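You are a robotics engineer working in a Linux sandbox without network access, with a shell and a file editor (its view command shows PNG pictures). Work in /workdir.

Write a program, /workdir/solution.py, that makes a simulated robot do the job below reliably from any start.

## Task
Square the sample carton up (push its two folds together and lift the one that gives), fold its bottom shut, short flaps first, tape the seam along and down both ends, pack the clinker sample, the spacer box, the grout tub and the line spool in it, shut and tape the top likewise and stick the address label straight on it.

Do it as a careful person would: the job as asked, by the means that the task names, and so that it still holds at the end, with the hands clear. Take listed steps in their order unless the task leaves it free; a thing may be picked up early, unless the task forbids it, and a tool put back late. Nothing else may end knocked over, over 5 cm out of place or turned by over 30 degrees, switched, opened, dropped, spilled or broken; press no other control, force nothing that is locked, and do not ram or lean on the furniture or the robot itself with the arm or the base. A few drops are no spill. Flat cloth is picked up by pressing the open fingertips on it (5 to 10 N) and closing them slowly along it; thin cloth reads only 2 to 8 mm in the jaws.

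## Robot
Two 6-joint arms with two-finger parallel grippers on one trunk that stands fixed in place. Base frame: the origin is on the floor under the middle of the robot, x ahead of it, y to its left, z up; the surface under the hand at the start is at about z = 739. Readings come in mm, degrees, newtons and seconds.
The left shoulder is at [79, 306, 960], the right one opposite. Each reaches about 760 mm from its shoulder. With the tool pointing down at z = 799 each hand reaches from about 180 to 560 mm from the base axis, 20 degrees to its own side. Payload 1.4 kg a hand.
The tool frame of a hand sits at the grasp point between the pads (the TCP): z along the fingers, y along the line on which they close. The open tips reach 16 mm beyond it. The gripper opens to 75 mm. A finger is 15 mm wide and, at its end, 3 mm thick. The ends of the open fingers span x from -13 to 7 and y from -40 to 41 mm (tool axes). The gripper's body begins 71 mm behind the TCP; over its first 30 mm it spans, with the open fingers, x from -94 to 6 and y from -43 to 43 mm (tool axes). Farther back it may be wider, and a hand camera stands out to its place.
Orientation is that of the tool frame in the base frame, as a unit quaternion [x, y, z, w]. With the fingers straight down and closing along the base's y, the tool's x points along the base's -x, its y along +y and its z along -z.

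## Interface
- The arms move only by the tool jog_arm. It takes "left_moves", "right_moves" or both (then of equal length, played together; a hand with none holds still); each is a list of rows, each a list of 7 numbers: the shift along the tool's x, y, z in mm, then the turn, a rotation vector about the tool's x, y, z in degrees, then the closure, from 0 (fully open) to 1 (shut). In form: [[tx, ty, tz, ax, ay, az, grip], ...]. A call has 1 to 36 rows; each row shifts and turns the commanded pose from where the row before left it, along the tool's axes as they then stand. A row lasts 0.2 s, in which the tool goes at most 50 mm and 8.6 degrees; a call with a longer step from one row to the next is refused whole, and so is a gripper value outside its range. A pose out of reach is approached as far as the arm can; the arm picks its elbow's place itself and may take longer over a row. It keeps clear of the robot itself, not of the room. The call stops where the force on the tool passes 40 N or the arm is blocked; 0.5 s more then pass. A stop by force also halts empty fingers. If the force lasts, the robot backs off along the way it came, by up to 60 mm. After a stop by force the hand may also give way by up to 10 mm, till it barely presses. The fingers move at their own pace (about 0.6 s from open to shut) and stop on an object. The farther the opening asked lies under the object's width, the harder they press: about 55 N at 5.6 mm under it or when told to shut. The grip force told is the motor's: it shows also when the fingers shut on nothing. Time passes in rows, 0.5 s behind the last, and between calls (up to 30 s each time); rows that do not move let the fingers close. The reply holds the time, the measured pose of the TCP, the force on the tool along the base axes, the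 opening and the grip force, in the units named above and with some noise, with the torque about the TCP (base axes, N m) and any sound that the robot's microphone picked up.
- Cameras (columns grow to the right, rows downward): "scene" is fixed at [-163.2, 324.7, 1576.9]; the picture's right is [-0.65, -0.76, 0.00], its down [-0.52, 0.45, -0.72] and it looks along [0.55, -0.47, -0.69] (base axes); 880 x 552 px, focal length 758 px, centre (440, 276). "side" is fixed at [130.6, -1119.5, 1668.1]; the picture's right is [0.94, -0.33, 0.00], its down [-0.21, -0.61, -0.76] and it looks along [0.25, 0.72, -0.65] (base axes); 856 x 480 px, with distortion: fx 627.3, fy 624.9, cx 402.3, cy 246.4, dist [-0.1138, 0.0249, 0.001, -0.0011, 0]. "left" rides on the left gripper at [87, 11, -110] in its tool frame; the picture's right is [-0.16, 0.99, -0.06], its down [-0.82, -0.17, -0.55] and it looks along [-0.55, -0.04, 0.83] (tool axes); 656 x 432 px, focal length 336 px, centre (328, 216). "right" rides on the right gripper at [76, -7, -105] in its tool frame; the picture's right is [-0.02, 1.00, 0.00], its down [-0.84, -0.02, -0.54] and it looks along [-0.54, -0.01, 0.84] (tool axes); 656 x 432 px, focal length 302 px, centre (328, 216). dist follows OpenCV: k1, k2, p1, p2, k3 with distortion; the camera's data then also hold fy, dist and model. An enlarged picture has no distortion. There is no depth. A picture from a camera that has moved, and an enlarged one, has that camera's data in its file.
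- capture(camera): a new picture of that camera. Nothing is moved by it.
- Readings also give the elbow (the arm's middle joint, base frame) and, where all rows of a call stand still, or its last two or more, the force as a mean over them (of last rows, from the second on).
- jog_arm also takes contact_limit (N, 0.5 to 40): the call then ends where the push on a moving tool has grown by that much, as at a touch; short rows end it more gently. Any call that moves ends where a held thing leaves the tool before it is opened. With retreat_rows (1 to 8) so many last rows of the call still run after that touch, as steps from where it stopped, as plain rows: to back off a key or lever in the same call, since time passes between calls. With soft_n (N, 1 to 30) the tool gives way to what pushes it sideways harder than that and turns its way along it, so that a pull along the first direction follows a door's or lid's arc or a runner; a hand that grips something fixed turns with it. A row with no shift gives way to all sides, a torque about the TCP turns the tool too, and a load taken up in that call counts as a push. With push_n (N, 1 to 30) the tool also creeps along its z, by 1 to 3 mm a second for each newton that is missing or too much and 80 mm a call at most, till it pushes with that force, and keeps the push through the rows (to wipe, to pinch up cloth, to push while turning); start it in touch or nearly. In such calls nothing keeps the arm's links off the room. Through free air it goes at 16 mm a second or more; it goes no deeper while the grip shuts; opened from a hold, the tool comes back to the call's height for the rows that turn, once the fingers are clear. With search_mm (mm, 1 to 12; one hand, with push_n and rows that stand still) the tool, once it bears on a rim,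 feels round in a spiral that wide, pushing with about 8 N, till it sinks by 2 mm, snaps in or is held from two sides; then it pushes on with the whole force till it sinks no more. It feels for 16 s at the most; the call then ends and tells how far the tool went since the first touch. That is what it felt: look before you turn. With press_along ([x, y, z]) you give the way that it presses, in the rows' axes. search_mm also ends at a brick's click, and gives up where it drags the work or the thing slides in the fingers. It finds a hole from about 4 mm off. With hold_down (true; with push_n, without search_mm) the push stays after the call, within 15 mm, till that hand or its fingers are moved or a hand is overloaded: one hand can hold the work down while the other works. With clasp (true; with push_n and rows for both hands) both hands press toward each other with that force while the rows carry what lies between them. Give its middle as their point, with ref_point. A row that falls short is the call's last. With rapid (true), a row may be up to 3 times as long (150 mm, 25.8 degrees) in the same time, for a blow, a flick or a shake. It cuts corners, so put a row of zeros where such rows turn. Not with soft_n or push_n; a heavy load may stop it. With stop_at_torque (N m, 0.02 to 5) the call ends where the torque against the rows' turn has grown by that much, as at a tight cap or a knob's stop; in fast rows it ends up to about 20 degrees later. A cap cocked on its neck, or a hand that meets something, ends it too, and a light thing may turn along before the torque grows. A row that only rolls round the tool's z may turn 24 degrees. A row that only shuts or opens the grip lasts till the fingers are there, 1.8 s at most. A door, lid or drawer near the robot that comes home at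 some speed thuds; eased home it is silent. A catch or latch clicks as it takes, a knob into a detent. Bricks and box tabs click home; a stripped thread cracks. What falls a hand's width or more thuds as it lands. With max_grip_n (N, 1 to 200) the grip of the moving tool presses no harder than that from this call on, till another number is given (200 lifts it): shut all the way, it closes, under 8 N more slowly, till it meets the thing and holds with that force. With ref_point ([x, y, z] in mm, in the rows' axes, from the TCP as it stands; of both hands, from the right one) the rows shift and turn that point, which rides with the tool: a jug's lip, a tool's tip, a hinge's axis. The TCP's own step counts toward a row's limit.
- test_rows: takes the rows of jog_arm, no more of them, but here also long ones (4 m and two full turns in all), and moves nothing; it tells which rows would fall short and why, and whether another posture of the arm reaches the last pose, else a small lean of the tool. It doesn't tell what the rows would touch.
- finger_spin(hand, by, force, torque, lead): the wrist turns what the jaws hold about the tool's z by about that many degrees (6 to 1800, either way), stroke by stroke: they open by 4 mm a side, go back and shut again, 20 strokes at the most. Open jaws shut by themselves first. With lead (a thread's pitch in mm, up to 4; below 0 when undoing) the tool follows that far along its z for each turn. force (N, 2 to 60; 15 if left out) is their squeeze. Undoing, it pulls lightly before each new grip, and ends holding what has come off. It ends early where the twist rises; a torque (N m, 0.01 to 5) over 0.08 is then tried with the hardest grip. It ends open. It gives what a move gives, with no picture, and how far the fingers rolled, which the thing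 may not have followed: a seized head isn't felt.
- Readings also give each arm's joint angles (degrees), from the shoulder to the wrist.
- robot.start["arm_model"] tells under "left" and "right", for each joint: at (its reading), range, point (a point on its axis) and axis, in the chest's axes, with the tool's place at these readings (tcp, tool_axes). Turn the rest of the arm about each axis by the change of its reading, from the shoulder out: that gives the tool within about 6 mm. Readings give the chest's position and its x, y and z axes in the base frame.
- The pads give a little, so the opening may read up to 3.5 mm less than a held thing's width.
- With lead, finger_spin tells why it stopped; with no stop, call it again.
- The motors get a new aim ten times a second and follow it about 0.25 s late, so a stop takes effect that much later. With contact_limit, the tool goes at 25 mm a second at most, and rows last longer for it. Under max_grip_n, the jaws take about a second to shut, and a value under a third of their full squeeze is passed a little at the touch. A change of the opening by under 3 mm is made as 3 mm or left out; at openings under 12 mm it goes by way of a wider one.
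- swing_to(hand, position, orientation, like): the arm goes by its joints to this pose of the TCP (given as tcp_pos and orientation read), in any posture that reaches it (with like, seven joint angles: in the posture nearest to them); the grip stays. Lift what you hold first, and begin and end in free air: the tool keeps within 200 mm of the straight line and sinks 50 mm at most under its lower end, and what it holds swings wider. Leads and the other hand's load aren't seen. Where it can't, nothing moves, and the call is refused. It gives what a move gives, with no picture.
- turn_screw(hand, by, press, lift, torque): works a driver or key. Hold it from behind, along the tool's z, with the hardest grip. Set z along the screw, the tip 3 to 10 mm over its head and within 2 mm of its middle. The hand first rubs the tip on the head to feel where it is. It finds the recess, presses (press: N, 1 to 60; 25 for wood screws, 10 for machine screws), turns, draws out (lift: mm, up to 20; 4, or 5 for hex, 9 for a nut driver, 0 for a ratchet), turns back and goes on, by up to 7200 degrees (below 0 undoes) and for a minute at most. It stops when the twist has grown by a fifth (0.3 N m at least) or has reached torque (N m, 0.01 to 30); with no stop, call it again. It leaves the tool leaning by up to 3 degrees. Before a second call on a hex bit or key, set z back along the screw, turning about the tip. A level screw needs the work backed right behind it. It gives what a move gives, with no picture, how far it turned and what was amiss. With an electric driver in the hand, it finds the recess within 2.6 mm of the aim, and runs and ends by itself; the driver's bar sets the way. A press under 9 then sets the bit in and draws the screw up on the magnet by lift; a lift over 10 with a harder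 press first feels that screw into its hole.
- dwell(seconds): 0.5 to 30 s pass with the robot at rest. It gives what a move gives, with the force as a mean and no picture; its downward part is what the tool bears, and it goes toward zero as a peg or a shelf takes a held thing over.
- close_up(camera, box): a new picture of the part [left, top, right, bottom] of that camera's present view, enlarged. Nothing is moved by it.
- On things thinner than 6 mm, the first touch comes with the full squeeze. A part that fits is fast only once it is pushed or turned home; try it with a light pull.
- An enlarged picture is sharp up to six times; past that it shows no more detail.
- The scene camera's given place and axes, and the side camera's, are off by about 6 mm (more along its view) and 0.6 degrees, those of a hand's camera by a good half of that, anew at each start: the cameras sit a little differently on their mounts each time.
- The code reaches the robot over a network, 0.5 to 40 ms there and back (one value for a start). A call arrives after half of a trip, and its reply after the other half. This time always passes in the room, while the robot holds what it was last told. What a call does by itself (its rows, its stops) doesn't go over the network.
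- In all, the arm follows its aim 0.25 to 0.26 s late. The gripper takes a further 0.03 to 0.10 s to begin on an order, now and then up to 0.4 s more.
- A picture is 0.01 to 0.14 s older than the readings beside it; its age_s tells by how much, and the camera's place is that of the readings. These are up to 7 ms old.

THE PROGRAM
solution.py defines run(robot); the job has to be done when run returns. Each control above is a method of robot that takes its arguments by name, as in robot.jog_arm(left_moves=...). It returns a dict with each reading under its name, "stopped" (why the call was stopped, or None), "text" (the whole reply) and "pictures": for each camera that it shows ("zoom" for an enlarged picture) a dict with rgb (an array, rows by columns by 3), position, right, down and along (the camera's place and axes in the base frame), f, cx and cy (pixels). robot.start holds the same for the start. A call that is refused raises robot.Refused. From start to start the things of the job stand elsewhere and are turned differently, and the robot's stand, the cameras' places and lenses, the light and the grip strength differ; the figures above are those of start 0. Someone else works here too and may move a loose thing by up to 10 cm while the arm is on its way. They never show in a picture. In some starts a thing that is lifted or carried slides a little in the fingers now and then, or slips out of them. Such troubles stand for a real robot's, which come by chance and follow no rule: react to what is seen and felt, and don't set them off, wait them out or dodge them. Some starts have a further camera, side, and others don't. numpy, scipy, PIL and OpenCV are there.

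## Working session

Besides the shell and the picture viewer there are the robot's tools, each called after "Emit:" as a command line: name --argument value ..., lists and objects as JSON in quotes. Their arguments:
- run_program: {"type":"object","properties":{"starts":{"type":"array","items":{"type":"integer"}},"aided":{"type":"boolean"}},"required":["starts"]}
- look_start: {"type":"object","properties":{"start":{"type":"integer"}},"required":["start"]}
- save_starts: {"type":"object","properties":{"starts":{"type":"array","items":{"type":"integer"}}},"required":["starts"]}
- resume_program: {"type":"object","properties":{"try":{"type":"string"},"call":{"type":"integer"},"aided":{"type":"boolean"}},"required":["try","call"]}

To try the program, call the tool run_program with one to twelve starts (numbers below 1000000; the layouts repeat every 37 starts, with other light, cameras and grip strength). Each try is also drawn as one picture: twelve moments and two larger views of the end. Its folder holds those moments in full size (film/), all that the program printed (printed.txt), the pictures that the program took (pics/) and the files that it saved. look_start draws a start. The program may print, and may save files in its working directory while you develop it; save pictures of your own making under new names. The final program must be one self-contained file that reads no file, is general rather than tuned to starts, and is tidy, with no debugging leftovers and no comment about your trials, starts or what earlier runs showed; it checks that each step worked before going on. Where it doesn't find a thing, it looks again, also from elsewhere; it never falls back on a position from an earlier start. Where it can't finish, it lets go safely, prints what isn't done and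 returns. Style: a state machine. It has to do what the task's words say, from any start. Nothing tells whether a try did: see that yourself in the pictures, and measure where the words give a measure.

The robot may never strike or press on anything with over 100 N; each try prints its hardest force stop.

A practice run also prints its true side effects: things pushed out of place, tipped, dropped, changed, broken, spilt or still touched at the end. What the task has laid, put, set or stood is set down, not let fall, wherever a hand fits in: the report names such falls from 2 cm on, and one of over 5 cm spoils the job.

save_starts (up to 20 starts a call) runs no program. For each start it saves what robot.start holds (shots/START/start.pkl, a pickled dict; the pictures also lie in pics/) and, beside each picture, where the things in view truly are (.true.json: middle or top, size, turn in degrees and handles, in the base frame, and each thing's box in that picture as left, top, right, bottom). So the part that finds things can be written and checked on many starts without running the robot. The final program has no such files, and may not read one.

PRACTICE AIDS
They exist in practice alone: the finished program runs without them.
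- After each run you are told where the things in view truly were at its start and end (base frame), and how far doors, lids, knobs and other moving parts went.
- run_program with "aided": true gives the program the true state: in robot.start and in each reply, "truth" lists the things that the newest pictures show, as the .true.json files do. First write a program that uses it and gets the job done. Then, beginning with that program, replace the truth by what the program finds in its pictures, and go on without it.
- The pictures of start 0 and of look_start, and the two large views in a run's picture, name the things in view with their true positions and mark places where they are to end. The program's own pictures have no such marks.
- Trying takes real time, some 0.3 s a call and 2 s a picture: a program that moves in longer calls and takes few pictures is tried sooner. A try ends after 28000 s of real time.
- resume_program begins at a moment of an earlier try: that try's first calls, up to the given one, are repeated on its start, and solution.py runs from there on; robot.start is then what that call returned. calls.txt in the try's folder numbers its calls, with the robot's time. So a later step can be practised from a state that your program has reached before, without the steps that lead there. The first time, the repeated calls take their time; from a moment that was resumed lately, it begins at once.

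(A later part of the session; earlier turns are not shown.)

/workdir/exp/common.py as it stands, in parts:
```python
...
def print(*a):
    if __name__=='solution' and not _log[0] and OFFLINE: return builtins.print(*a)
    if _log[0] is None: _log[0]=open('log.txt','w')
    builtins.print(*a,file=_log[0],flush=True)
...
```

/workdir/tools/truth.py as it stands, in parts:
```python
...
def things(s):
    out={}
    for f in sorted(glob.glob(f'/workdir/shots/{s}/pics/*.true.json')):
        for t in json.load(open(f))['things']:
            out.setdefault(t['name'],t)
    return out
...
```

```bash
cd /workdir && ls && ls src exp tools runs
```

```text
__pycache__
exp
pics
runs
shots
solution.py
src
start0
tmp
tools
exp:
common.py
e1.py
e2.py
e3.py
e4.py
e5.py
sq.py

runs:
003_start1
004_start35
005_start35
006_start8
007_start35
008_start35
009_start35
010_start12
011_start4
012_start4
013_start4
014_start4
015_start4
016_start4
017_start4

src:
a_base.py
b_arm.py
c_rig.py

tools:
cam.py
dry.py
fitk.py
mk.sh
mont.py
truth.py
```

```bash
cd /workdir && cat src/a_base.py src/b_arm.py src/c_rig.py
```

```text
import math

import cv2
import numpy as np
from scipy import ndimage, optimize
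from scipy.spatial.transform import Rotation

X, Y, Z = np.eye(3)
SIDES = ("left", "right")


class Trouble(Exception):
    """A step did not work out."""


# ---------------------------------------------------------------- geometry

def vec(*values):
    return np.array(values, float)


def norm(v):
    return float(np.linalg.norm(v))


def unit(v):
    v = np.asarray(v, float)
    return v / np.linalg.norm(v, axis=-1, keepdims=True)


def wrap(angle, period=360.0):
    return (angle + period / 2) % period - period / 2


def sin(angle):
    return math.sin(math.radians(angle))


def cos(angle):
    return math.cos(math.radians(angle))


def atan2(y, x):
    return math.degrees(math.atan2(y, x))


def heading(v):
    return atan2(v[1], v[0])


def rot(turn):
    """Rotation matrix of a rotation vector in degrees."""
    return cv2.Rodrigues(np.radians(np.asarray(turn, float)))[0]


def turn_of(matrix):
    """Rotation vector in degrees of a rotation matrix or pose."""
    return Rotation.from_matrix(matrix[:3, :3]).as_rotvec(degrees=True)


def pose(position=(0, 0, 0), axes=None):
    out = np.eye(4)
    out[:3, 3] = position
    if axes is not None:
        out[:3, :3] = axes[:3, :3]
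    return out


def inverse(frame):
    return pose(-frame[:3, :3].T @ frame[:3, 3], frame[:3, :3].T)


def apply(frame, points):
    return np.asarray(points, float) @ frame[:3, :3].T + frame[:3, 3]


def shifted(frame, by):
    """The pose moved along the axes that it is given in."""
    return pose(frame[:3, 3] + by, frame)


def about(point, turn):
    """The motion that turns by a rotation vector about a point."""
    point, matrix = np.asarray(point, float), rot(turn)
    return pose(point - matrix @ point, matrix)


def axes_zx(z, x):
    """Axes with the given z and with x as near to the given one as can be."""
    z = unit(z)
    y = unit(np.cross(z, x))
    return np.column_stack([np.cross(y, z), y, z])


def blend(a, b, share):
    turn = turn_of(a[:3, :3].T @ b[:3, :3])
    return pose(a[:3, 3] + share * (b[:3, 3] - a[:3, 3]), a[:3, :3] @ rot(share * turn))


def gap(a, b):
    """Distance and angle between two poses."""
    return norm(a[:3, 3] - b[:3, 3]), norm(turn_of(a[:3, :3].T @ b[:3, :3]))


def pointing(yaw, pitch=0.0, roll=0.0):
    """Tool axes: fingers down, then raised by pitch toward the heading yaw, rolled about themselves."""
    return rot(yaw * Z) @ rot(-pitch * Y) @ np.diag([-1.0, 1.0, -1.0]) @ rot(roll * Z)


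# ---------------------------------------------------------------- arm model

class Chain:
    """Kinematics of one arm: a turntable, three parallel pitch joints, a wrist yaw and a roll."""

    USED = [0, 1, 3, 4, 5, 6]
    STIFFNESS = vec(80, 80, 80, 10, 10, 10)

    def __init__(self, model, chest):
        self.at = np.array(model["at"])[self.USED]
        self.range = np.array(model["range"])[self.USED]
        self.point = np.array(model["point"])[self.USED] + chest
        self.axis = unit(np.array(model["axis"])[self.USED])
        self.tool = pose(np.array(model["tcp"]) + chest,
                         Rotation.from_matrix(np.array(model["tool_axes"]).T).as_matrix())
        upright = vec(0, 0, 90, 90, 90, 0)
        links = self.links(upright)
        self.tool = links[-1] @ self.tool
        self.point = np.array([apply(link, p) for link, p in zip(links, self.point)])
        self.axis = np.array([link[:3, :3] @ a for link, a in zip(links, self.axis)])
        self.at = upright
        self.foot = self.point[0]
        wrist = vec(self.point[5][0], self.foot[1], self.point[4][2])
        self.wrist_in_tool = apply(inverse(self.tool), wrist)
        self.wrist_drop = self.point[3][2] - wrist[2]
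        upper, fore = self.point[2] - self.point[1], self.point[3] - self.point[2]
        self.upper, self.fore = norm(upper), norm(fore)
        self.fore_lean = atan2(fore[0], fore[2])
        self.sense = np.sign([self.axis[0][2], self.axis[4][0], self.axis[5][2]])

    def links(self, joints):
        out, total = [], np.eye(4)
        for point, axis, change in zip(self.point, self.axis, joints - self.at):
            total = total @ about(point, axis * change)
            out.append(total)
        return out

    def forward(self, joints):
        return self.links(joints)[-1] @ self.tool

    def jacobian(self, joints, point):
        """Columns: speed of a point (mm/rad) and spin of the tool for each joint."""
        links = self.links(joints)
        axes = np.array([link[:3, :3] @ a for link, a in zip(links, self.axis)])
        places = np.array([apply(link, p) for link, p in zip(links, self.point)])
        return np.vstack([np.cross(axes, point - places).T, axes.T])

    def pressing(self, tool, point, force):
        """The pose to command so that the soft arm stands at the tool pose and exerts the force at the point."""
        joints = self.solve(tool)[0]
        torques = self.jacobian(joints, point)[:3].T @ force / 1000
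        return self.forward(joints + np.degrees(torques / self.STIFFNESS))

    def solve(self, tool):
        """Joint angles for a tool pose, and the degrees left to the nearest limit (below 0: out of reach)."""
        wrist = apply(tool, self.wrist_in_tool)
        yaw = heading(wrist - self.foot)
        c, s = cos(yaw), sin(yaw)
        m = np.array([[c, s, 0], [-s, c, 0], [0, 0, 1]]) @ tool[:3, :3] @ self.tool[:3, :3].T
        side = math.degrees(math.asin(max(-1.0, min(1.0, -m[1, 2]))))
        pitch, roll = atan2(m[0, 2], m[2, 2]), atan2(m[1, 0], m[1, 1])
        out = math.hypot(*(wrist - self.foot)[:2]) - (self.point[1][0] - self.foot[0]) + self.wrist_drop * sin(pitch)
        up = wrist[2] - self.point[1][2] + self.wrist_drop * cos(pitch)
        span = math.hypot(out, up)
        beyond = max(0.0, span - self.upper - self.fore)
        bend = (span ** 2 - self.upper ** 2 - self.fore ** 2) / (2 * self.upper * self.fore)
        bend = math.degrees(math.acos(max(-1.0, min(1.0, bend))))
        shoulder = atan2(out, up) - atan2(self.fore * sin(bend), self.upper + self.fore * cos(bend))
        elbow = bend - self.fore_lean
        joints = self.at + vec(yaw * self.sense[0], shoulder, elbow, pitch - shoulder - elbow,
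                               side * self.sense[1], roll * self.sense[2])
        spare = min((joints - self.range[:, 0]).min(), (self.range[:, 1] - joints).min(), bend - 12 - beyond)
        return joints, float(spare)


# ---------------------------------------------------------------- motion

class Hand:
    def __init__(self, side, chain):
        self.side, self.chain = side, chain
        self.grip = 0.0
        self.aim = None

    def take(self, reply):
        s = self.side
        self.read = pose(reply[s + "_tcp_pos"], Rotation.from_quat(reply[s + "_orientation"]).as_matrix())
        self.joints = np.array(reply[s + "_joint angles"])[Chain.USED]
        self.force = np.array(reply.get(s + "_mean force", reply[s + "_wrist_force"]))
        self.torque = np.array(reply[s + "_wrist_torque"])
        self.width = reply[s + "_gripper_width"]


class Rig:
    def __init__(self, robot):
        self.robot = robot
        start = robot.start
        model = start["arm_model"]
        self.left, self.right = (Hand(s, Chain(model[s], vec(0, 0, 960))) for s in SIDES)
        self.hands = {"left": self.left, "right": self.right}
        self.take(start)
        for hand in self.hands.values():
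            hand.aim = hand.read.copy()
            hand.grip = 0.0 if hand.width > 70 else 1.0

    def take(self, reply):
        self.reply = reply
        if "left_tcp_pos" in reply:
            for hand in self.hands.values():
                hand.take(reply)
        return reply

    def go(self, left=None, right=None, step=35.0, turn=7.0, lg=None, rg=None, hold=0, **options):
        paths = {s: (p if isinstance(p, list) else [p]) for s, p in zip(SIDES, (left, right)) if p is not None}
        for s, g in zip(SIDES, (lg, rg)):
            if g is not None:
                self.hands[s].grip = g
                paths.setdefault(s, [self.hands[s].aim] * max([1] + [len(p) for p in paths.values()]))
        dense = {s: [self.hands[s].aim] for s in paths}
        for k in range(len(next(iter(paths.values())))):
            gaps = [gap(dense[s][-1], paths[s][k]) for s in paths]
            n = max(1, *(math.ceil(max(d / step, a / turn)) for d, a in gaps))
            for s in paths:
                a = dense[s][-1]
                dense[s] += [blend(a, paths[s][k], (i + 1) / n) for i in range(n)]
        for s in paths:
            dense[s] += [dense[s][-1]] * hold
            for tool in dense[s][1:]:
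                joints, spare = self.hands[s].chain.solve(tool)
                if spare < 0:
                    raise Trouble(f"the {s} hand cannot reach {tool[:3, 3].round()} {joints.round()} {spare:.1f}")
        total = len(next(iter(dense.values()))) - 1
        for first in range(0, total, 36):
            rows = {}
            for s, d in dense.items():
                part = d[first:first + 37]
                steps = [inverse(a) @ b for a, b in zip(part, part[1:])]
                rows[s + "_moves"] = [[*map(float, m[:3, 3]), *map(float, turn_of(m)), float(self.hands[s].grip)] for m in steps]
                self.hands[s].aim = part[-1]
            reply = self.take(self.robot.jog_arm(**rows, **options))
            if reply["stopped"]:
                print("STOPPED", reply["stopped"])
                for s in paths:
                    self.hands[s].aim = self.hands[s].read.copy()
                break
        return reply
```

```bash
cd /workdir && cat exp/common.py exp/sq.py exp/e5.py tools/mk.sh tools/dry.py
```

```text
np.set_printoptions(precision=1, suppress=True, linewidth=200)
from PIL import Image
import pickle, builtins
_log=[None]
def print(*a):
    if __name__=='solution' and not _log[0] and OFFLINE: return builtins.print(*a)
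    if _log[0] is None: _log[0]=open('log.txt','w')
    builtins.print(*a,file=_log[0],flush=True)
import os
OFFLINE=os.path.exists('tools/mk.sh')
def I(v): return '('+' '.join(str(int(round(x))) for x in v)+')'
def show(rig, tag='', sides=SIDES, q=False):
    o=[f'#{rig.robot._n}', tag]
    for s in sides:
        h=rig.hands[{'l':'left','r':'right'}[s[0]]]
        o+=[s[0].upper()+I(h.read[:3,3])+' e'+I(h.read[:3,3]-h.aim[:3,3])+' a'+I(turn_of(h.read[:3,:3]@h.aim[:3,:3].T))+' F'+I(h.force)+f' w{h.width:.0f}'+(' q'+I(h.joints) if q else '')]
    print(*o)
    known=('left_','right_','chest','clock','stopped','text','truth','pictures','left joints allow','right joints allow')
    for k,v in rig.reply.items():
        if not k.startswith(known) and k!='arm_model': print('   >>',k,v)
def truth(rig):
    return {t['name']:t for t in rig.reply.get('truth',[])}
def cstate(rig,tag=''):
    T=truth(rig); c=T.get('sample carton')
    g=lambda n: str(int(T['sample carton '+n]['now'])) if 'sample carton '+n in T else '?'
    print('   C',tag,I(c['centre']+[c['yaw'],c['tilt']]) if c else None,'W',*[g(w+' wall') for w in ('left','back')],'bot',*[g(w+' bottom flap') for w in ('left','right','front','back')],'top',*[g(w+' top flap') for w in ('left','right','front','back')])
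def snap(rig,cam,name=None,box=None):
    r=rig.robot.close_up(camera=cam,box=box) if box else rig.robot.capture(camera=cam)
    rig.take(r)
    p=r['pictures']['zoom' if box else cam]
    if name: Image.fromarray(p['rgb']).save(name+'.png')
    return p

def tipat(p,R,tip=vec(0,0,16)): return pose(np.array(p)-R@tip,R)

_take=Rig.take
def _logtake(self,reply):
    _take(self,reply)
    if 'left_tcp_pos' in reply and self.left.aim is not None and not reply['stopped'] and not OFFLINE:
        with open('joints.txt','a') as f:
            for i,h in enumerate(self.hands.values()): builtins.print(self.robot._n,i,*np.round(np.r_[h.chain.solve(h.aim)[0],h.joints,h.force,h.torque],2),file=f)
    return reply
Rig.take=_logtake
def zoom(rig,cam,P,name,half=120):
    c=CAMS.get(cam) or CAMS.setdefault(cam,snap(rig,cam)); d=np.array(P)-c['position']; z=d@c['along']
    u=c['cx']+c['f']*(d@c['right'])/z; w=c['cy']+c['f']*(d@c['down'])/z; r=c['f']*half/z; H,W=c['rgb'].shape[:2]
    return snap(rig,cam,name,[int(max(0,u-r*1.6)),int(max(0,w-r)),int(min(W,u+r*1.6)),int(min(H,w+r))])
CAMS={}
def guarded(f):
    def run(robot):
        robot.start.setdefault('arm_model',MODEL)
        try: f(robot)
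        except Exception as e:
            if OFFLINE: raise
            import traceback; print(''.join(traceback.format_exc().splitlines(True)[-9:]))
    return run
MODEL={'left': {'at': [-16.59, 6.79, 0.0, 104.53, 69.06, 90.82, -16.64], 'range': [[-148.0, 173.0], [-88.0, 118.0], [0.0, 0.0], [2.0, 175.0], [-88.0, 88.0], [2.0, 178.0], [-118.0, 118.0]], 'point': [[60.0, 300.0, -40.9], [79.2, 305.7, 0.0], [79.2, 305.7, 0.0], [109.1, 314.6, 262.1], [348.7, 386.0, 228.9], [386.1, 397.2, 154.7], [347.9, 386.3, 119.7]], 'axis': [[0.0, 0.0, -1.0], [-0.2856, 0.9584, 0.0], [0.0, 0.0, 0.0], [-0.2856, 0.9584, 0.0], [-0.2856, 0.9584, 0.0], [0.9583, 0.2856, -0.0068], [0.0106, -0.0119, 0.9999]], 'slides': [False, False, False, False, False, False, False], 'tcp': [302.5, 387.9, -10.9], 'tool_axes': [[-0.9999, 0.0007, 0.0106], [0.0009, 0.9999, 0.0119], [-0.0106, 0.0119, -0.9999]]}, 'right': {'at': [7.01, 1.57, 0.0, 108.83, 69.57, 89.65, 7.08], 'range': [[-148.0, 173.0], [-88.0, 118.0], [0.0, 0.0], [2.0, 175.0], [-88.0, 88.0], [2.0, 178.0], [-118.0, 118.0]], 'point': [[60.0, -300.0, -40.9], [79.8, -297.5, 0.0], [79.8, -297.5, 0.0], [87.0, -296.7, 263.9], [335.7, -266.1, 234.8], [374.9, -261.3, 160.8], [335.7, -265.9, 125.5]], 'axis': [[0.0, 0.0, 1.0], [-0.122, 0.9925, 0.0], [0.0, 0.0, 0.0], [-0.122, 0.9925, 0.0], [-0.122, 0.9925, 0.0], [-0.9925, -0.122, -0.0007], [-0.0001, 0.0061, -1.0]], 'slides': [False, False, False, False, False, False, False], 'tcp': [291.7, -265.0, -5.5], 'tool_axes': [[-1.0, 0.0012, 0.0001], [0.0012, 1.0, 0.0061], [-0.0001, 0.0061, -1.0]]}}
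tip=vec(-3,0,16)
def wall(rig):
    T=truth(rig)
    for n in ('left','right'):
        if f'sample carton {n} wall' in T: return T[f'sample carton {n} wall']['now']
    return 180-T.get('sample carton back wall',{}).get('now',178)
def lying(rig):
    c=truth(rig)['sample carton inside']; yaw=c['yaw']; er=vec(cos(yaw),sin(yaw),0); return np.array(c['top'])-83.5*Z+44.5*np.cross(Z,er),yaw,er
WEDGE=vec(-17,0,12)
def square(rig,top):
    robot=rig.robot; R=rig.right; L=rig.left
    C,yaw,er=lying(rig)
    def lp(a,z,f=0,fz=0,t=30): p=C+er*a+z*Z; return L.chain.pressing(tipat(p,pointing(yaw,t,-90),tip),p,f*er+fz*Z)
    def rp(a,z,f=0,fz=0,t=20): p=C+er*a+z*Z; return R.chain.pressing(tipat(p,pointing(yaw+180,t,0),WEDGE),p,-f*er+fz*Z)
    def at(H): d=apply(H.read,tip if H is L else WEDGE)-C; return d@er,d[2]
    def rep(t): print(rig.robot._n,t,'L',np.array(at(L)),I([L.force@er,L.force[2]]),'R',np.array(at(R)),I([R.force@er,R.force[2]]),'W',wall(rig),truth(rig).get('sample carton',{}).get('tilt'),I([(lying(rig)[0]-C)@er]))
    rig.go(left=lp(-118,100),right=rp(285,100),lg=1,rg=0)
    rig.go(left=lp(-118,20),right=rp(285,30))
    rig.go(left=lp(-118,-3),right=rp(285,6),hold=2,step=8); rep('down')
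    zl=at(L)[1]; zr=at(R)[1]; al=at(L)[0]
    rig.go(left=lp(al,zl,0,-2),right=rp(al+378,zr+1),hold=2,step=5); ar=al+380; rep('in')
    for f in (10,17,24,30):
        rig.go(left=lp(al,zl,f,-3-f*.2),right=rp(ar,zr+max(0,f-10)*.9,f),step=8); rep('push')
    if wall(rig)<4 and not OFFLINE: snap(rig,'scene','a0'); raise Trouble('flat')
    S=((24,35,4),(16,50,8),(8,65,15))
    rig.go(left=[lp(al,zl,f,-3-f*.2) for f,z,d in S],right=[rp(ar-d,zr+z,f) for f,z,d in S],step=8); rep('ease')
    arc=lambda a,fz=0,t=15: rp(al+224+160*cos(a),8+160*sin(a),0,fz,t)
    A=(45,60,75,90)
    rig.go(left=[lp(al,zl,0,-2,t=max(30,a-50)) for a in A],right=[arc(a,-a/15) for a in A],step=12); rep('a90')
    rig.go(left=[lp(al-40,zl+30,t=40),lp(al-90,zl+120,t=40)]); rep('leftaway')
    rig.go(right=[arc(100,-8),arc(112,-8,10)],step=10); rep('112')
    rig.go(right=rp(al+224+160*cos(112),8+160*sin(top)+4,0,-2,0),step=10); rep('over'); snap(rig,'scene','a0')
    rig.go(right=[rp(al+224+160*(cos(112)-cos(top)+cos(a)),12+160*sin(a),0,0,0) for a in range(top,85,-10)],step=10); rep('back')
    rig.go(right=shifted(R.aim,20*Z+20*er)); rep('free')
def run(robot):
    rig=Rig(robot); square(rig,148); cstate(rig)
    C,yaw,er=lying(rig); et=np.cross(Z,er); R=rig.right; L=rig.left
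    p=C+er*114+168*Z; T=tipat(p,pointing(yaw+180,15,0),vec(-28,0,2))
    rig.go(right=[shifted(T,25*er),T,R.chain.pressing(T,p,-15*Z)],step=10); cstate(rig)
    H=C-110*er-46.5*et+90*Z
    def fp(a,r=55): return tipat(H+r*(-et*cos(a)+er*sin(a))+6*(-er*cos(a)-et*sin(a)),pointing(yaw+max(30,min(a,80)),70,0),tip)
    rig.go(left=shifted(fp(-30),-er*60))
    for top in (45,90,120,150):
        rig.go(left=[fp(a) for a in range(-30,top+1,15)],step=15,hold=2); show(rig,f'f{top}','l'); cstate(rig)
        if top>100: snap(rig,'scene',f'b{top}')
        rig.go(left=[fp(a) for a in range(top,-31,-15)],step=15); cstate(rig)
    rig.take(robot.dwell(seconds=20)); cstate(rig)
    snap(rig,'left','c')
#!/bin/bash
# usage: mk.sh exp/foo.py : builds solution.py from src/*.py + exp/common.py + the experiment
cd /workdir; (cat src/[a-y]_*.py exp/common.py "$@"; echo "run=guarded(run)") > solution.py; python3 -m py_compile solution.py && echo built
# kinematic dry run of solution.py (reach check only)
import sys; sys.path.insert(0,'/workdir/tools'); sys.path.insert(0,'/workdir')
import truth as TR; import solution as S, numpy as np
from scipy.spatial.transform import Rotation
class Rb:
    _n=0
    class Refused(Exception): pass
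    def __init__(s,k):
        s.start=TR.start(k); th=TR.things(k)
        th.setdefault('red tape gun',{'name': 'red tape gun', 'centre': [457.0, -537.0, 773.0], 'size': [307.0, 125.0, 58.0], 'yaw': 53.0, 'tilt': 0, 'foot_top_z': [744.0, 802.0], 'handles': [[414.0, -622.0, 773.0]]})
        s.start['truth']=list(th.values()); s.r=dict(s.start)
    def set(s,h,T): s.r[h+'_tcp_pos']=T[:3,3]; s.r[h+'_orientation']=Rotation.from_matrix(T[:3,:3]).as_quat()
    def jog_arm(s,**k):
        s._n+=1
        for h in S.SIDES:
            T=S.pose(s.r[h+'_tcp_pos'],Rotation.from_quat(s.r[h+'_orientation']).as_matrix())
            for row in k.get(h+'_moves',[]): T=T@S.pose(row[:3],S.rot(row[3:6]))
            s.set(h,T)
        return dict(s.r)
    def swing_to(s,hand,position,orientation,**k):
        s._n+=1; s.set(hand,S.pose(position,Rotation.from_quat(orientation).as_matrix())); return dict(s.r)
    def dwell(s,**k): s._n+=1; return dict(s.r)
    def capture(s,**k): s._n+=1; return dict(s.r)
    def close_up(s,camera,**k): s._n+=1; return dict(s.r,pictures={'zoom':s.r['pictures'][camera]})
S.Image.Image.save=lambda *a,**k:None
if len(sys.argv)<3: S.show=S.cstate=lambda *a,**k:None
S.run(Rb(int(sys.argv[1]))); print('dry ok')
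```

View /workdir/start0/pics/000_scene.png

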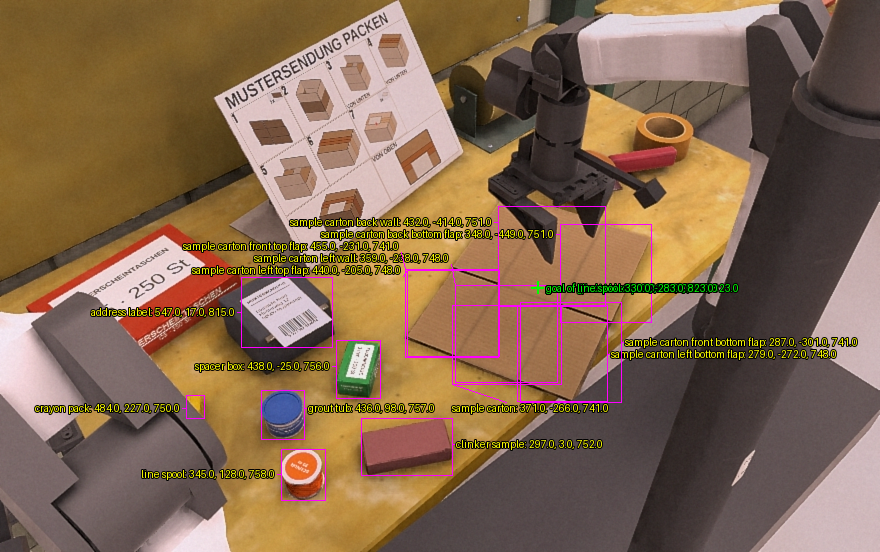

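View /workdir/start0/pics/000_side.png

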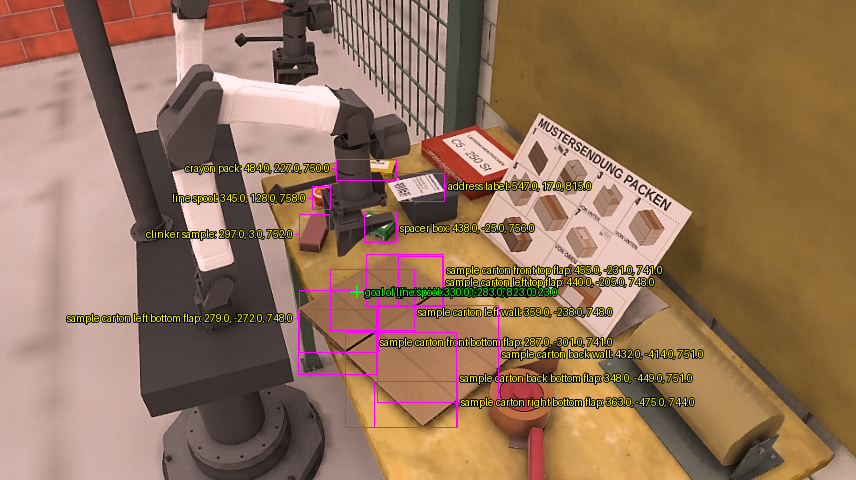

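```bash
cd /workdir && python3 -c "
import sys; sys.path.insert(0,'tools')
import truth as T
for k,v in T.things(4).items(): print(v)
"; cat tools/truth.py tools/cam.py; cat exp/e4.py; ls runs/017_start4 runs/017_start4/*/ | head -40
```

```text
{'name': 'sample carton', 'centre': [358.0, -124.0, 737.0], 'size': [220.0, 101.0, 4.0], 'yaw': -82.0, 'tilt': 0, 'foot_top_z': [735.0, 738.0]}
{'name': 'clinker sample', 'centre': [323.0, 127.0, 747.0], 'size': [123.0, 55.0, 24.0], 'yaw': -91.0, 'tilt': 0, 'foot_top_z': [735.0, 759.0], 'box': [0, 125, 83, 181]}
{'name': 'sample carton inside', 'top': [314.0, -130.0, 818.0], 'size': [208.0, 148.0], 'yaw': -82.0}
{'name': 'spacer box', 'centre': [471.0, 233.0, 753.0], 'size': [79.0, 47.0, 36.0], 'yaw': 93.0, 'tilt': 0, 'foot_top_z': [735.0, 771.0], 'box': [109, 230, 188, 278]}
{'name': 'grout tub', 'centre': [590.0, 248.0, 753.0], 'size': [53.0, 53.0, 35.0], 'yaw': -60.0, 'tilt': 0, 'foot_top_z': [735.0, 770.0]}
{'name': 'line spool', 'centre': [436.0, 146.0, 752.0], 'size': [53.0, 53.0, 35.0], 'yaw': -93.0, 'tilt': 0, 'foot_top_z': [735.0, 770.0], 'box': [44, 211, 104, 260]}
{'name': 'address label', 'centre': [537.0, 104.0, 810.0], 'size': [76.0, 114.0, 0.0], 'yaw': -95.0, 'tilt': 0, 'foot_top_z': [809.0, 811.0], 'box': [6, 293, 95, 351]}
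{'name': 'sample carton left bottom flap', 'centre': [268.0, -107.0, 743.0], 'handles': [[239.0, -136.0, 744.0]], 'moves': 'turns', 'axis': [0.14, -0.99, 0.03], 'pivot': [308.0, -101.0, 743.0], 'now': 0.0, 'shut_open': [90.0, 0.0]}
{'name': 'sample carton left wall', 'centre': [354.0, -94.0, 743.0], 'moves': 'turns', 'axis': [-0.99, -0.14, 0.0], 'pivot': [365.0, -174.0, 744.0], 'now': 2.0, 'shut_open': [90.0, 0.0]}
{'name': 'sample carton front bottom flap', 'centre': [268.0, -137.0, 737.0], 'handles': [[231.0, -106.0, 737.0]], 'moves': 'turns', 'axis': [-0.14, 0.99, 0.0], 'pivot': [308.0, -131.0, 737.0], 'now': 0.0, 'shut_open': [90.0, 0.0]}
{'name': 'sample carton left top flap', 'centre': [441.0, -82.0, 743.0], 'handles': [[473.0, -78.0, 743.0]], 'moves': 'turns', 'axis': [-0.14, 0.99, -0.03], 'pivot': [400.0, -88.0, 743.0], 'now': 0.0, 'shut_open': [90.0, 0.0]}
{'name': 'sample carton front top flap', 'centre': [449.0, -112.0, 737.0], 'handles': [[481.0, -107.0, 737.0]], 'moves': 'turns', 'axis': [0.14, -0.99, 0.0], 'pivot': [409.0, -117.0, 737.0], 'now': 0.0, 'shut_open': [90.0, 0.0]}
{'name': 'sample carton back bottom flap', 'centre': [290.0, -295.0, 746.0], 'handles': [[263.0, -335.0, 746.0]], 'moves': 'turns', 'axis': [0.14, -0.99, 0.0], 'pivot': [330.0, -290.0, 746.0], 'now': 0.0, 'shut_open': [90.0, 0.0]}
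{'name': 'sample carton back wall', 'centre': [380.0, -283.0, 746.0], 'moves': 'turns', 'axis': [-0.99, -0.14, 0.0], 'pivot': [396.0, -392.0, 744.0], 'now': 178.0, 'shut_open': [90.0, 0.0]}
{'name': 'sample carton right bottom flap', 'centre': [298.0, -325.0, 739.0], 'handles': [[263.0, -304.0, 739.0]], 'moves': 'turns', 'axis': [-0.14, 0.99, -0.03], 'pivot': [338.0, -319.0, 739.0], 'now': -0.0, 'shut_open': [90.0, 0.0]}
{'name': 'sample carton right wall', 'centre': [385.0, -313.0, 739.0], 'moves': 'turns', 'axis': [-0.99, -0.14, 0.0], 'pivot': [374.0, -233.0, 738.0], 'now': 2.0, 'shut_open': [90.0, 0.0]}
import json,glob,pickle
def things(s):
    out={}
    for f in sorted(glob.glob(f'/workdir/shots/{s}/pics/*.true.json')):
        for t in json.load(open(f))['things']:
            out.setdefault(t['name'],t)
    return out
def start(s):
    return pickle.load(open(f'/workdir/shots/{s}/start.pkl','rb'))
import numpy as np, cv2, json
from PIL import Image
def load(p):
    d=json.load(open(p.replace('.png','.json')))
    d={k:(np.array(v) if isinstance(v,list) else v) for k,v in d.items()}
    d['rgb']=np.array(Image.open(p).convert('RGB')); return d
def project(c,P):
    d=np.asarray(P,float)-c['position']
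    z=d@c['along']; z=np.where(z>1,z,np.nan)
    x=d@c['right']/z; y=d@c['down']/z
    if 'dist' in c:
        k1,k2,p1,p2,k3=c['dist']; r=x*x+y*y; g=1+k1*r+k2*r*r+k3*r**3
        x,y=x*g+2*p1*x*y+p2*(r+2*x*x),y*g+p1*(r+2*y*y)+2*p2*x*y
    return np.stack([c['cx']+c['f']*x,c['cy']+c.get('fy',c['f'])*y],-1)
def ray(c,u):
    u=np.asarray(u,float)
    x=(u[...,0]-c['cx'])/c['f']; y=(u[...,1]-c['cy'])/c.get('fy',c['f'])
    if 'dist' in c:
        q=cv2.undistortPoints(np.stack([x,y],-1).reshape(-1,1,2),np.eye(3),np.array(c['dist'],float)).reshape(u.shape); x,y=q[...,0],q[...,1]
    d=x[...,None]*c['right']+y[...,None]*c['down']+c['along']
    return d/np.linalg.norm(d,axis=-1,keepdims=True)
def onz(c,u,z):
    d=ray(c,u); return c['position']+d*((z-c['position'][2])/d[...,2])[...,None]
def top(c,z,x0=100,x1=900,y0=-900,y1=600,mm=2):
    xs=np.arange(x1,x0,-mm); ys=np.arange(y1,y0,-mm)
    X,Y=np.meshgrid(xs,ys,indexing='ij')
    u=np.nan_to_num(project(c,np.stack([X,Y,np.full(X.shape,z)],-1)),nan=-9).astype(np.float32)
    return cv2.remap(c['rgb'],u[...,0]-.5,u[...,1]-.5,cv2.INTER_LINEAR)
def run(robot):
    rig=Rig(robot); R=rig.right; L=rig.left
    tip=vec(-3,0,16)
    for h,tilt in ((0,0),(3,30),(6,30)):
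        c=truth(rig)['sample carton inside']; yaw=c['yaw']; er=vec(cos(yaw),sin(yaw),0); C=np.array(c['top'])-83.5*Z+44.5*np.cross(Z,er)
        def lp(a,z,f=0,fz=0): p=C+er*a+z*Z; return L.chain.pressing(tipat(p,pointing(yaw,30,-90),tip),p,f*er+fz*Z)
        def rp(a,z,f=0,fz=0): p=C+er*a+z*Z; return R.chain.pressing(tipat(p,pointing(yaw,-tilt,-90),tip),p,-f*er+fz*Z)
        def at(H): d=apply(H.read,tip)-C; return d@er,d[2]
        def rep(t): print(t,'L',np.array(at(L))-[0,zl],I([L.force@er,L.force[2]]),'R',np.array(at(R))-[0,zr],I([R.force@er,R.force[2]]),'W',wall(),truth(rig).get('sample carton',{}).get('tilt'))
        def wall():
            T=truth(rig); return T['sample carton left wall']['now'] if 'sample carton left wall' in T else 180-T.get('sample carton back wall',{}).get('now',178)
        rig.go(left=lp(-130,100),right=rp(295,100),lg=1,rg=1)
        rig.go(left=lp(-130,20),right=rp(295,20))
        rig.go(left=lp(-130,0,0,-2),right=rp(295,2,0,-2),hold=2,step=8)
        zl=at(L)[1]; zr=at(R)[1]; print('h',h,zl,zr)
        hz=zr+h+(2 if h else 0)
        rig.go(left=lp(-120,zl,0,-2),right=rp(290,hz),hold=2,step=5)
        for k in range(8):
            rig.go(left=lp(-115+4*k,zl-3,0,-2),right=rp(280-4*k,hz),hold=2,step=3); 
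            if R.force@er>2: break
        rep('touch')
        al,ar,h2=at(L)[0],*at(R)
        for f in (5,10,16,22,28,34):
            rig.go(left=lp(al,zl,f,-3-f*.2),right=rp(ar,h2+max(0,f-10)*.7,f,0),hold=2,step=6); rep(f'f{f}')
            if f in (10,): snap(rig,'left',f'l{h}',[230,110,430,240]); snap(rig,'right',f'r{h}',[230,110,430,240])
            if wall()>4 or R.force@er<f*.3: break
        if wall()>4: break
        rig.go(left=lp(al,zl),right=rp(ar,h2),hold=2,step=6)
    snap(rig,'scene','c')
runs/017_start4:
b120.png
b150.png
c.png
calls.txt
film
film.png
joints.txt
log.txt
pics
printed.txt
solution.py

runs/017_start4/film/:
00_0s.png
01_12s.png
02_25s.png
03_41s.png
04_54s.png
05_65s.png
06_78s.png
07_86s.png
08_100s.png
09_114s.png
10_140s.png
11_140s.png

runs/017_start4/pics/:
054_scene.json
054_scene.png
055_scene.json
055_scene.png
067_scene.json
067_scene.png
071_scene.json
071_scene.png
075_scene.json
075_scene.png
```

```bash
cd /workdir && ls runs/00[3-6]*/*.png; cat exp/e2.py; cat runs/017_start4/printed.txt | head -30; cat tools/mont.py
```

```text
runs/003_start1/film.png
runs/003_start1/z0.png
runs/003_start1/z1.png
runs/003_start1/z2.png
runs/003_start1/z3.png
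runs/003_start1/z4.png
runs/003_start1/z5.png
runs/003_start1/z6.png
runs/004_start35/film.png
runs/004_start35/v0.png
runs/004_start35/v1.png
runs/004_start35/v2.png
runs/004_start35/v3.png
runs/004_start35/v4.png
runs/004_start35/v5.png
runs/005_start35/film.png
runs/005_start35/v0.png
runs/005_start35/v1.png
runs/005_start35/v2.png
runs/005_start35/v3.png
runs/005_start35/v4.png
runs/006_start8/film.png
runs/006_start8/z0.png
runs/006_start8/z1.png
runs/006_start8/z2.png
def run(robot):
    rig=Rig(robot)
    for i,b in enumerate([[50,70,270,210],[65,150,145,215],[300,400,520,552]]):
        p=snap(rig,'scene',f'z{i}',b)
    print(truth(rig)['red tape gun'],truth(rig).get('label feeder'),truth(rig).get('address label'))
#!/usr/bin/env python3
# mont.py cols width files... -> tmp/m.jpg
import sys
from PIL import Image, ImageDraw
cols,w=int(sys.argv[1]),int(sys.argv[2]); fs=sys.argv[3:]
ims=[Image.open(f).convert('RGB') for f in fs]
h=max(int(i.height*w/i.width) for i in ims)
M=Image.new('RGB',(cols*w,h*((len(ims)+cols-1)//cols)))
for k,(i,f) in enumerate(zip(ims,fs)):
    i=i.resize((w,int(i.height*w/i.width)),Image.LANCZOS); d=ImageDraw.Draw(i); t=f.split('/')[-1][:-4]
    if len({g.split('/')[1] for g in fs if '/' in g})>1 and f.startswith('runs'): t=f.split('/')[1]+' '+t
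    d.rectangle([0,0,6*len(t)+4,12],fill=0); d.text((2,0),t,fill=(255,255,0)); M.paste(i,((k%cols)*w,(k//cols)*h))
M.save('/workdir/tmp/m.jpg',quality=88)
```

```bash
cd /workdir && python3 tools/mont.py 3 560 runs/006_start8/z0.png runs/006_start8/z1.png runs/005_start35/v0.png runs/005_start35/v1.png runs/005_start35/v2.png runs/005_start35/v3.png
```

```text
(no output)
```

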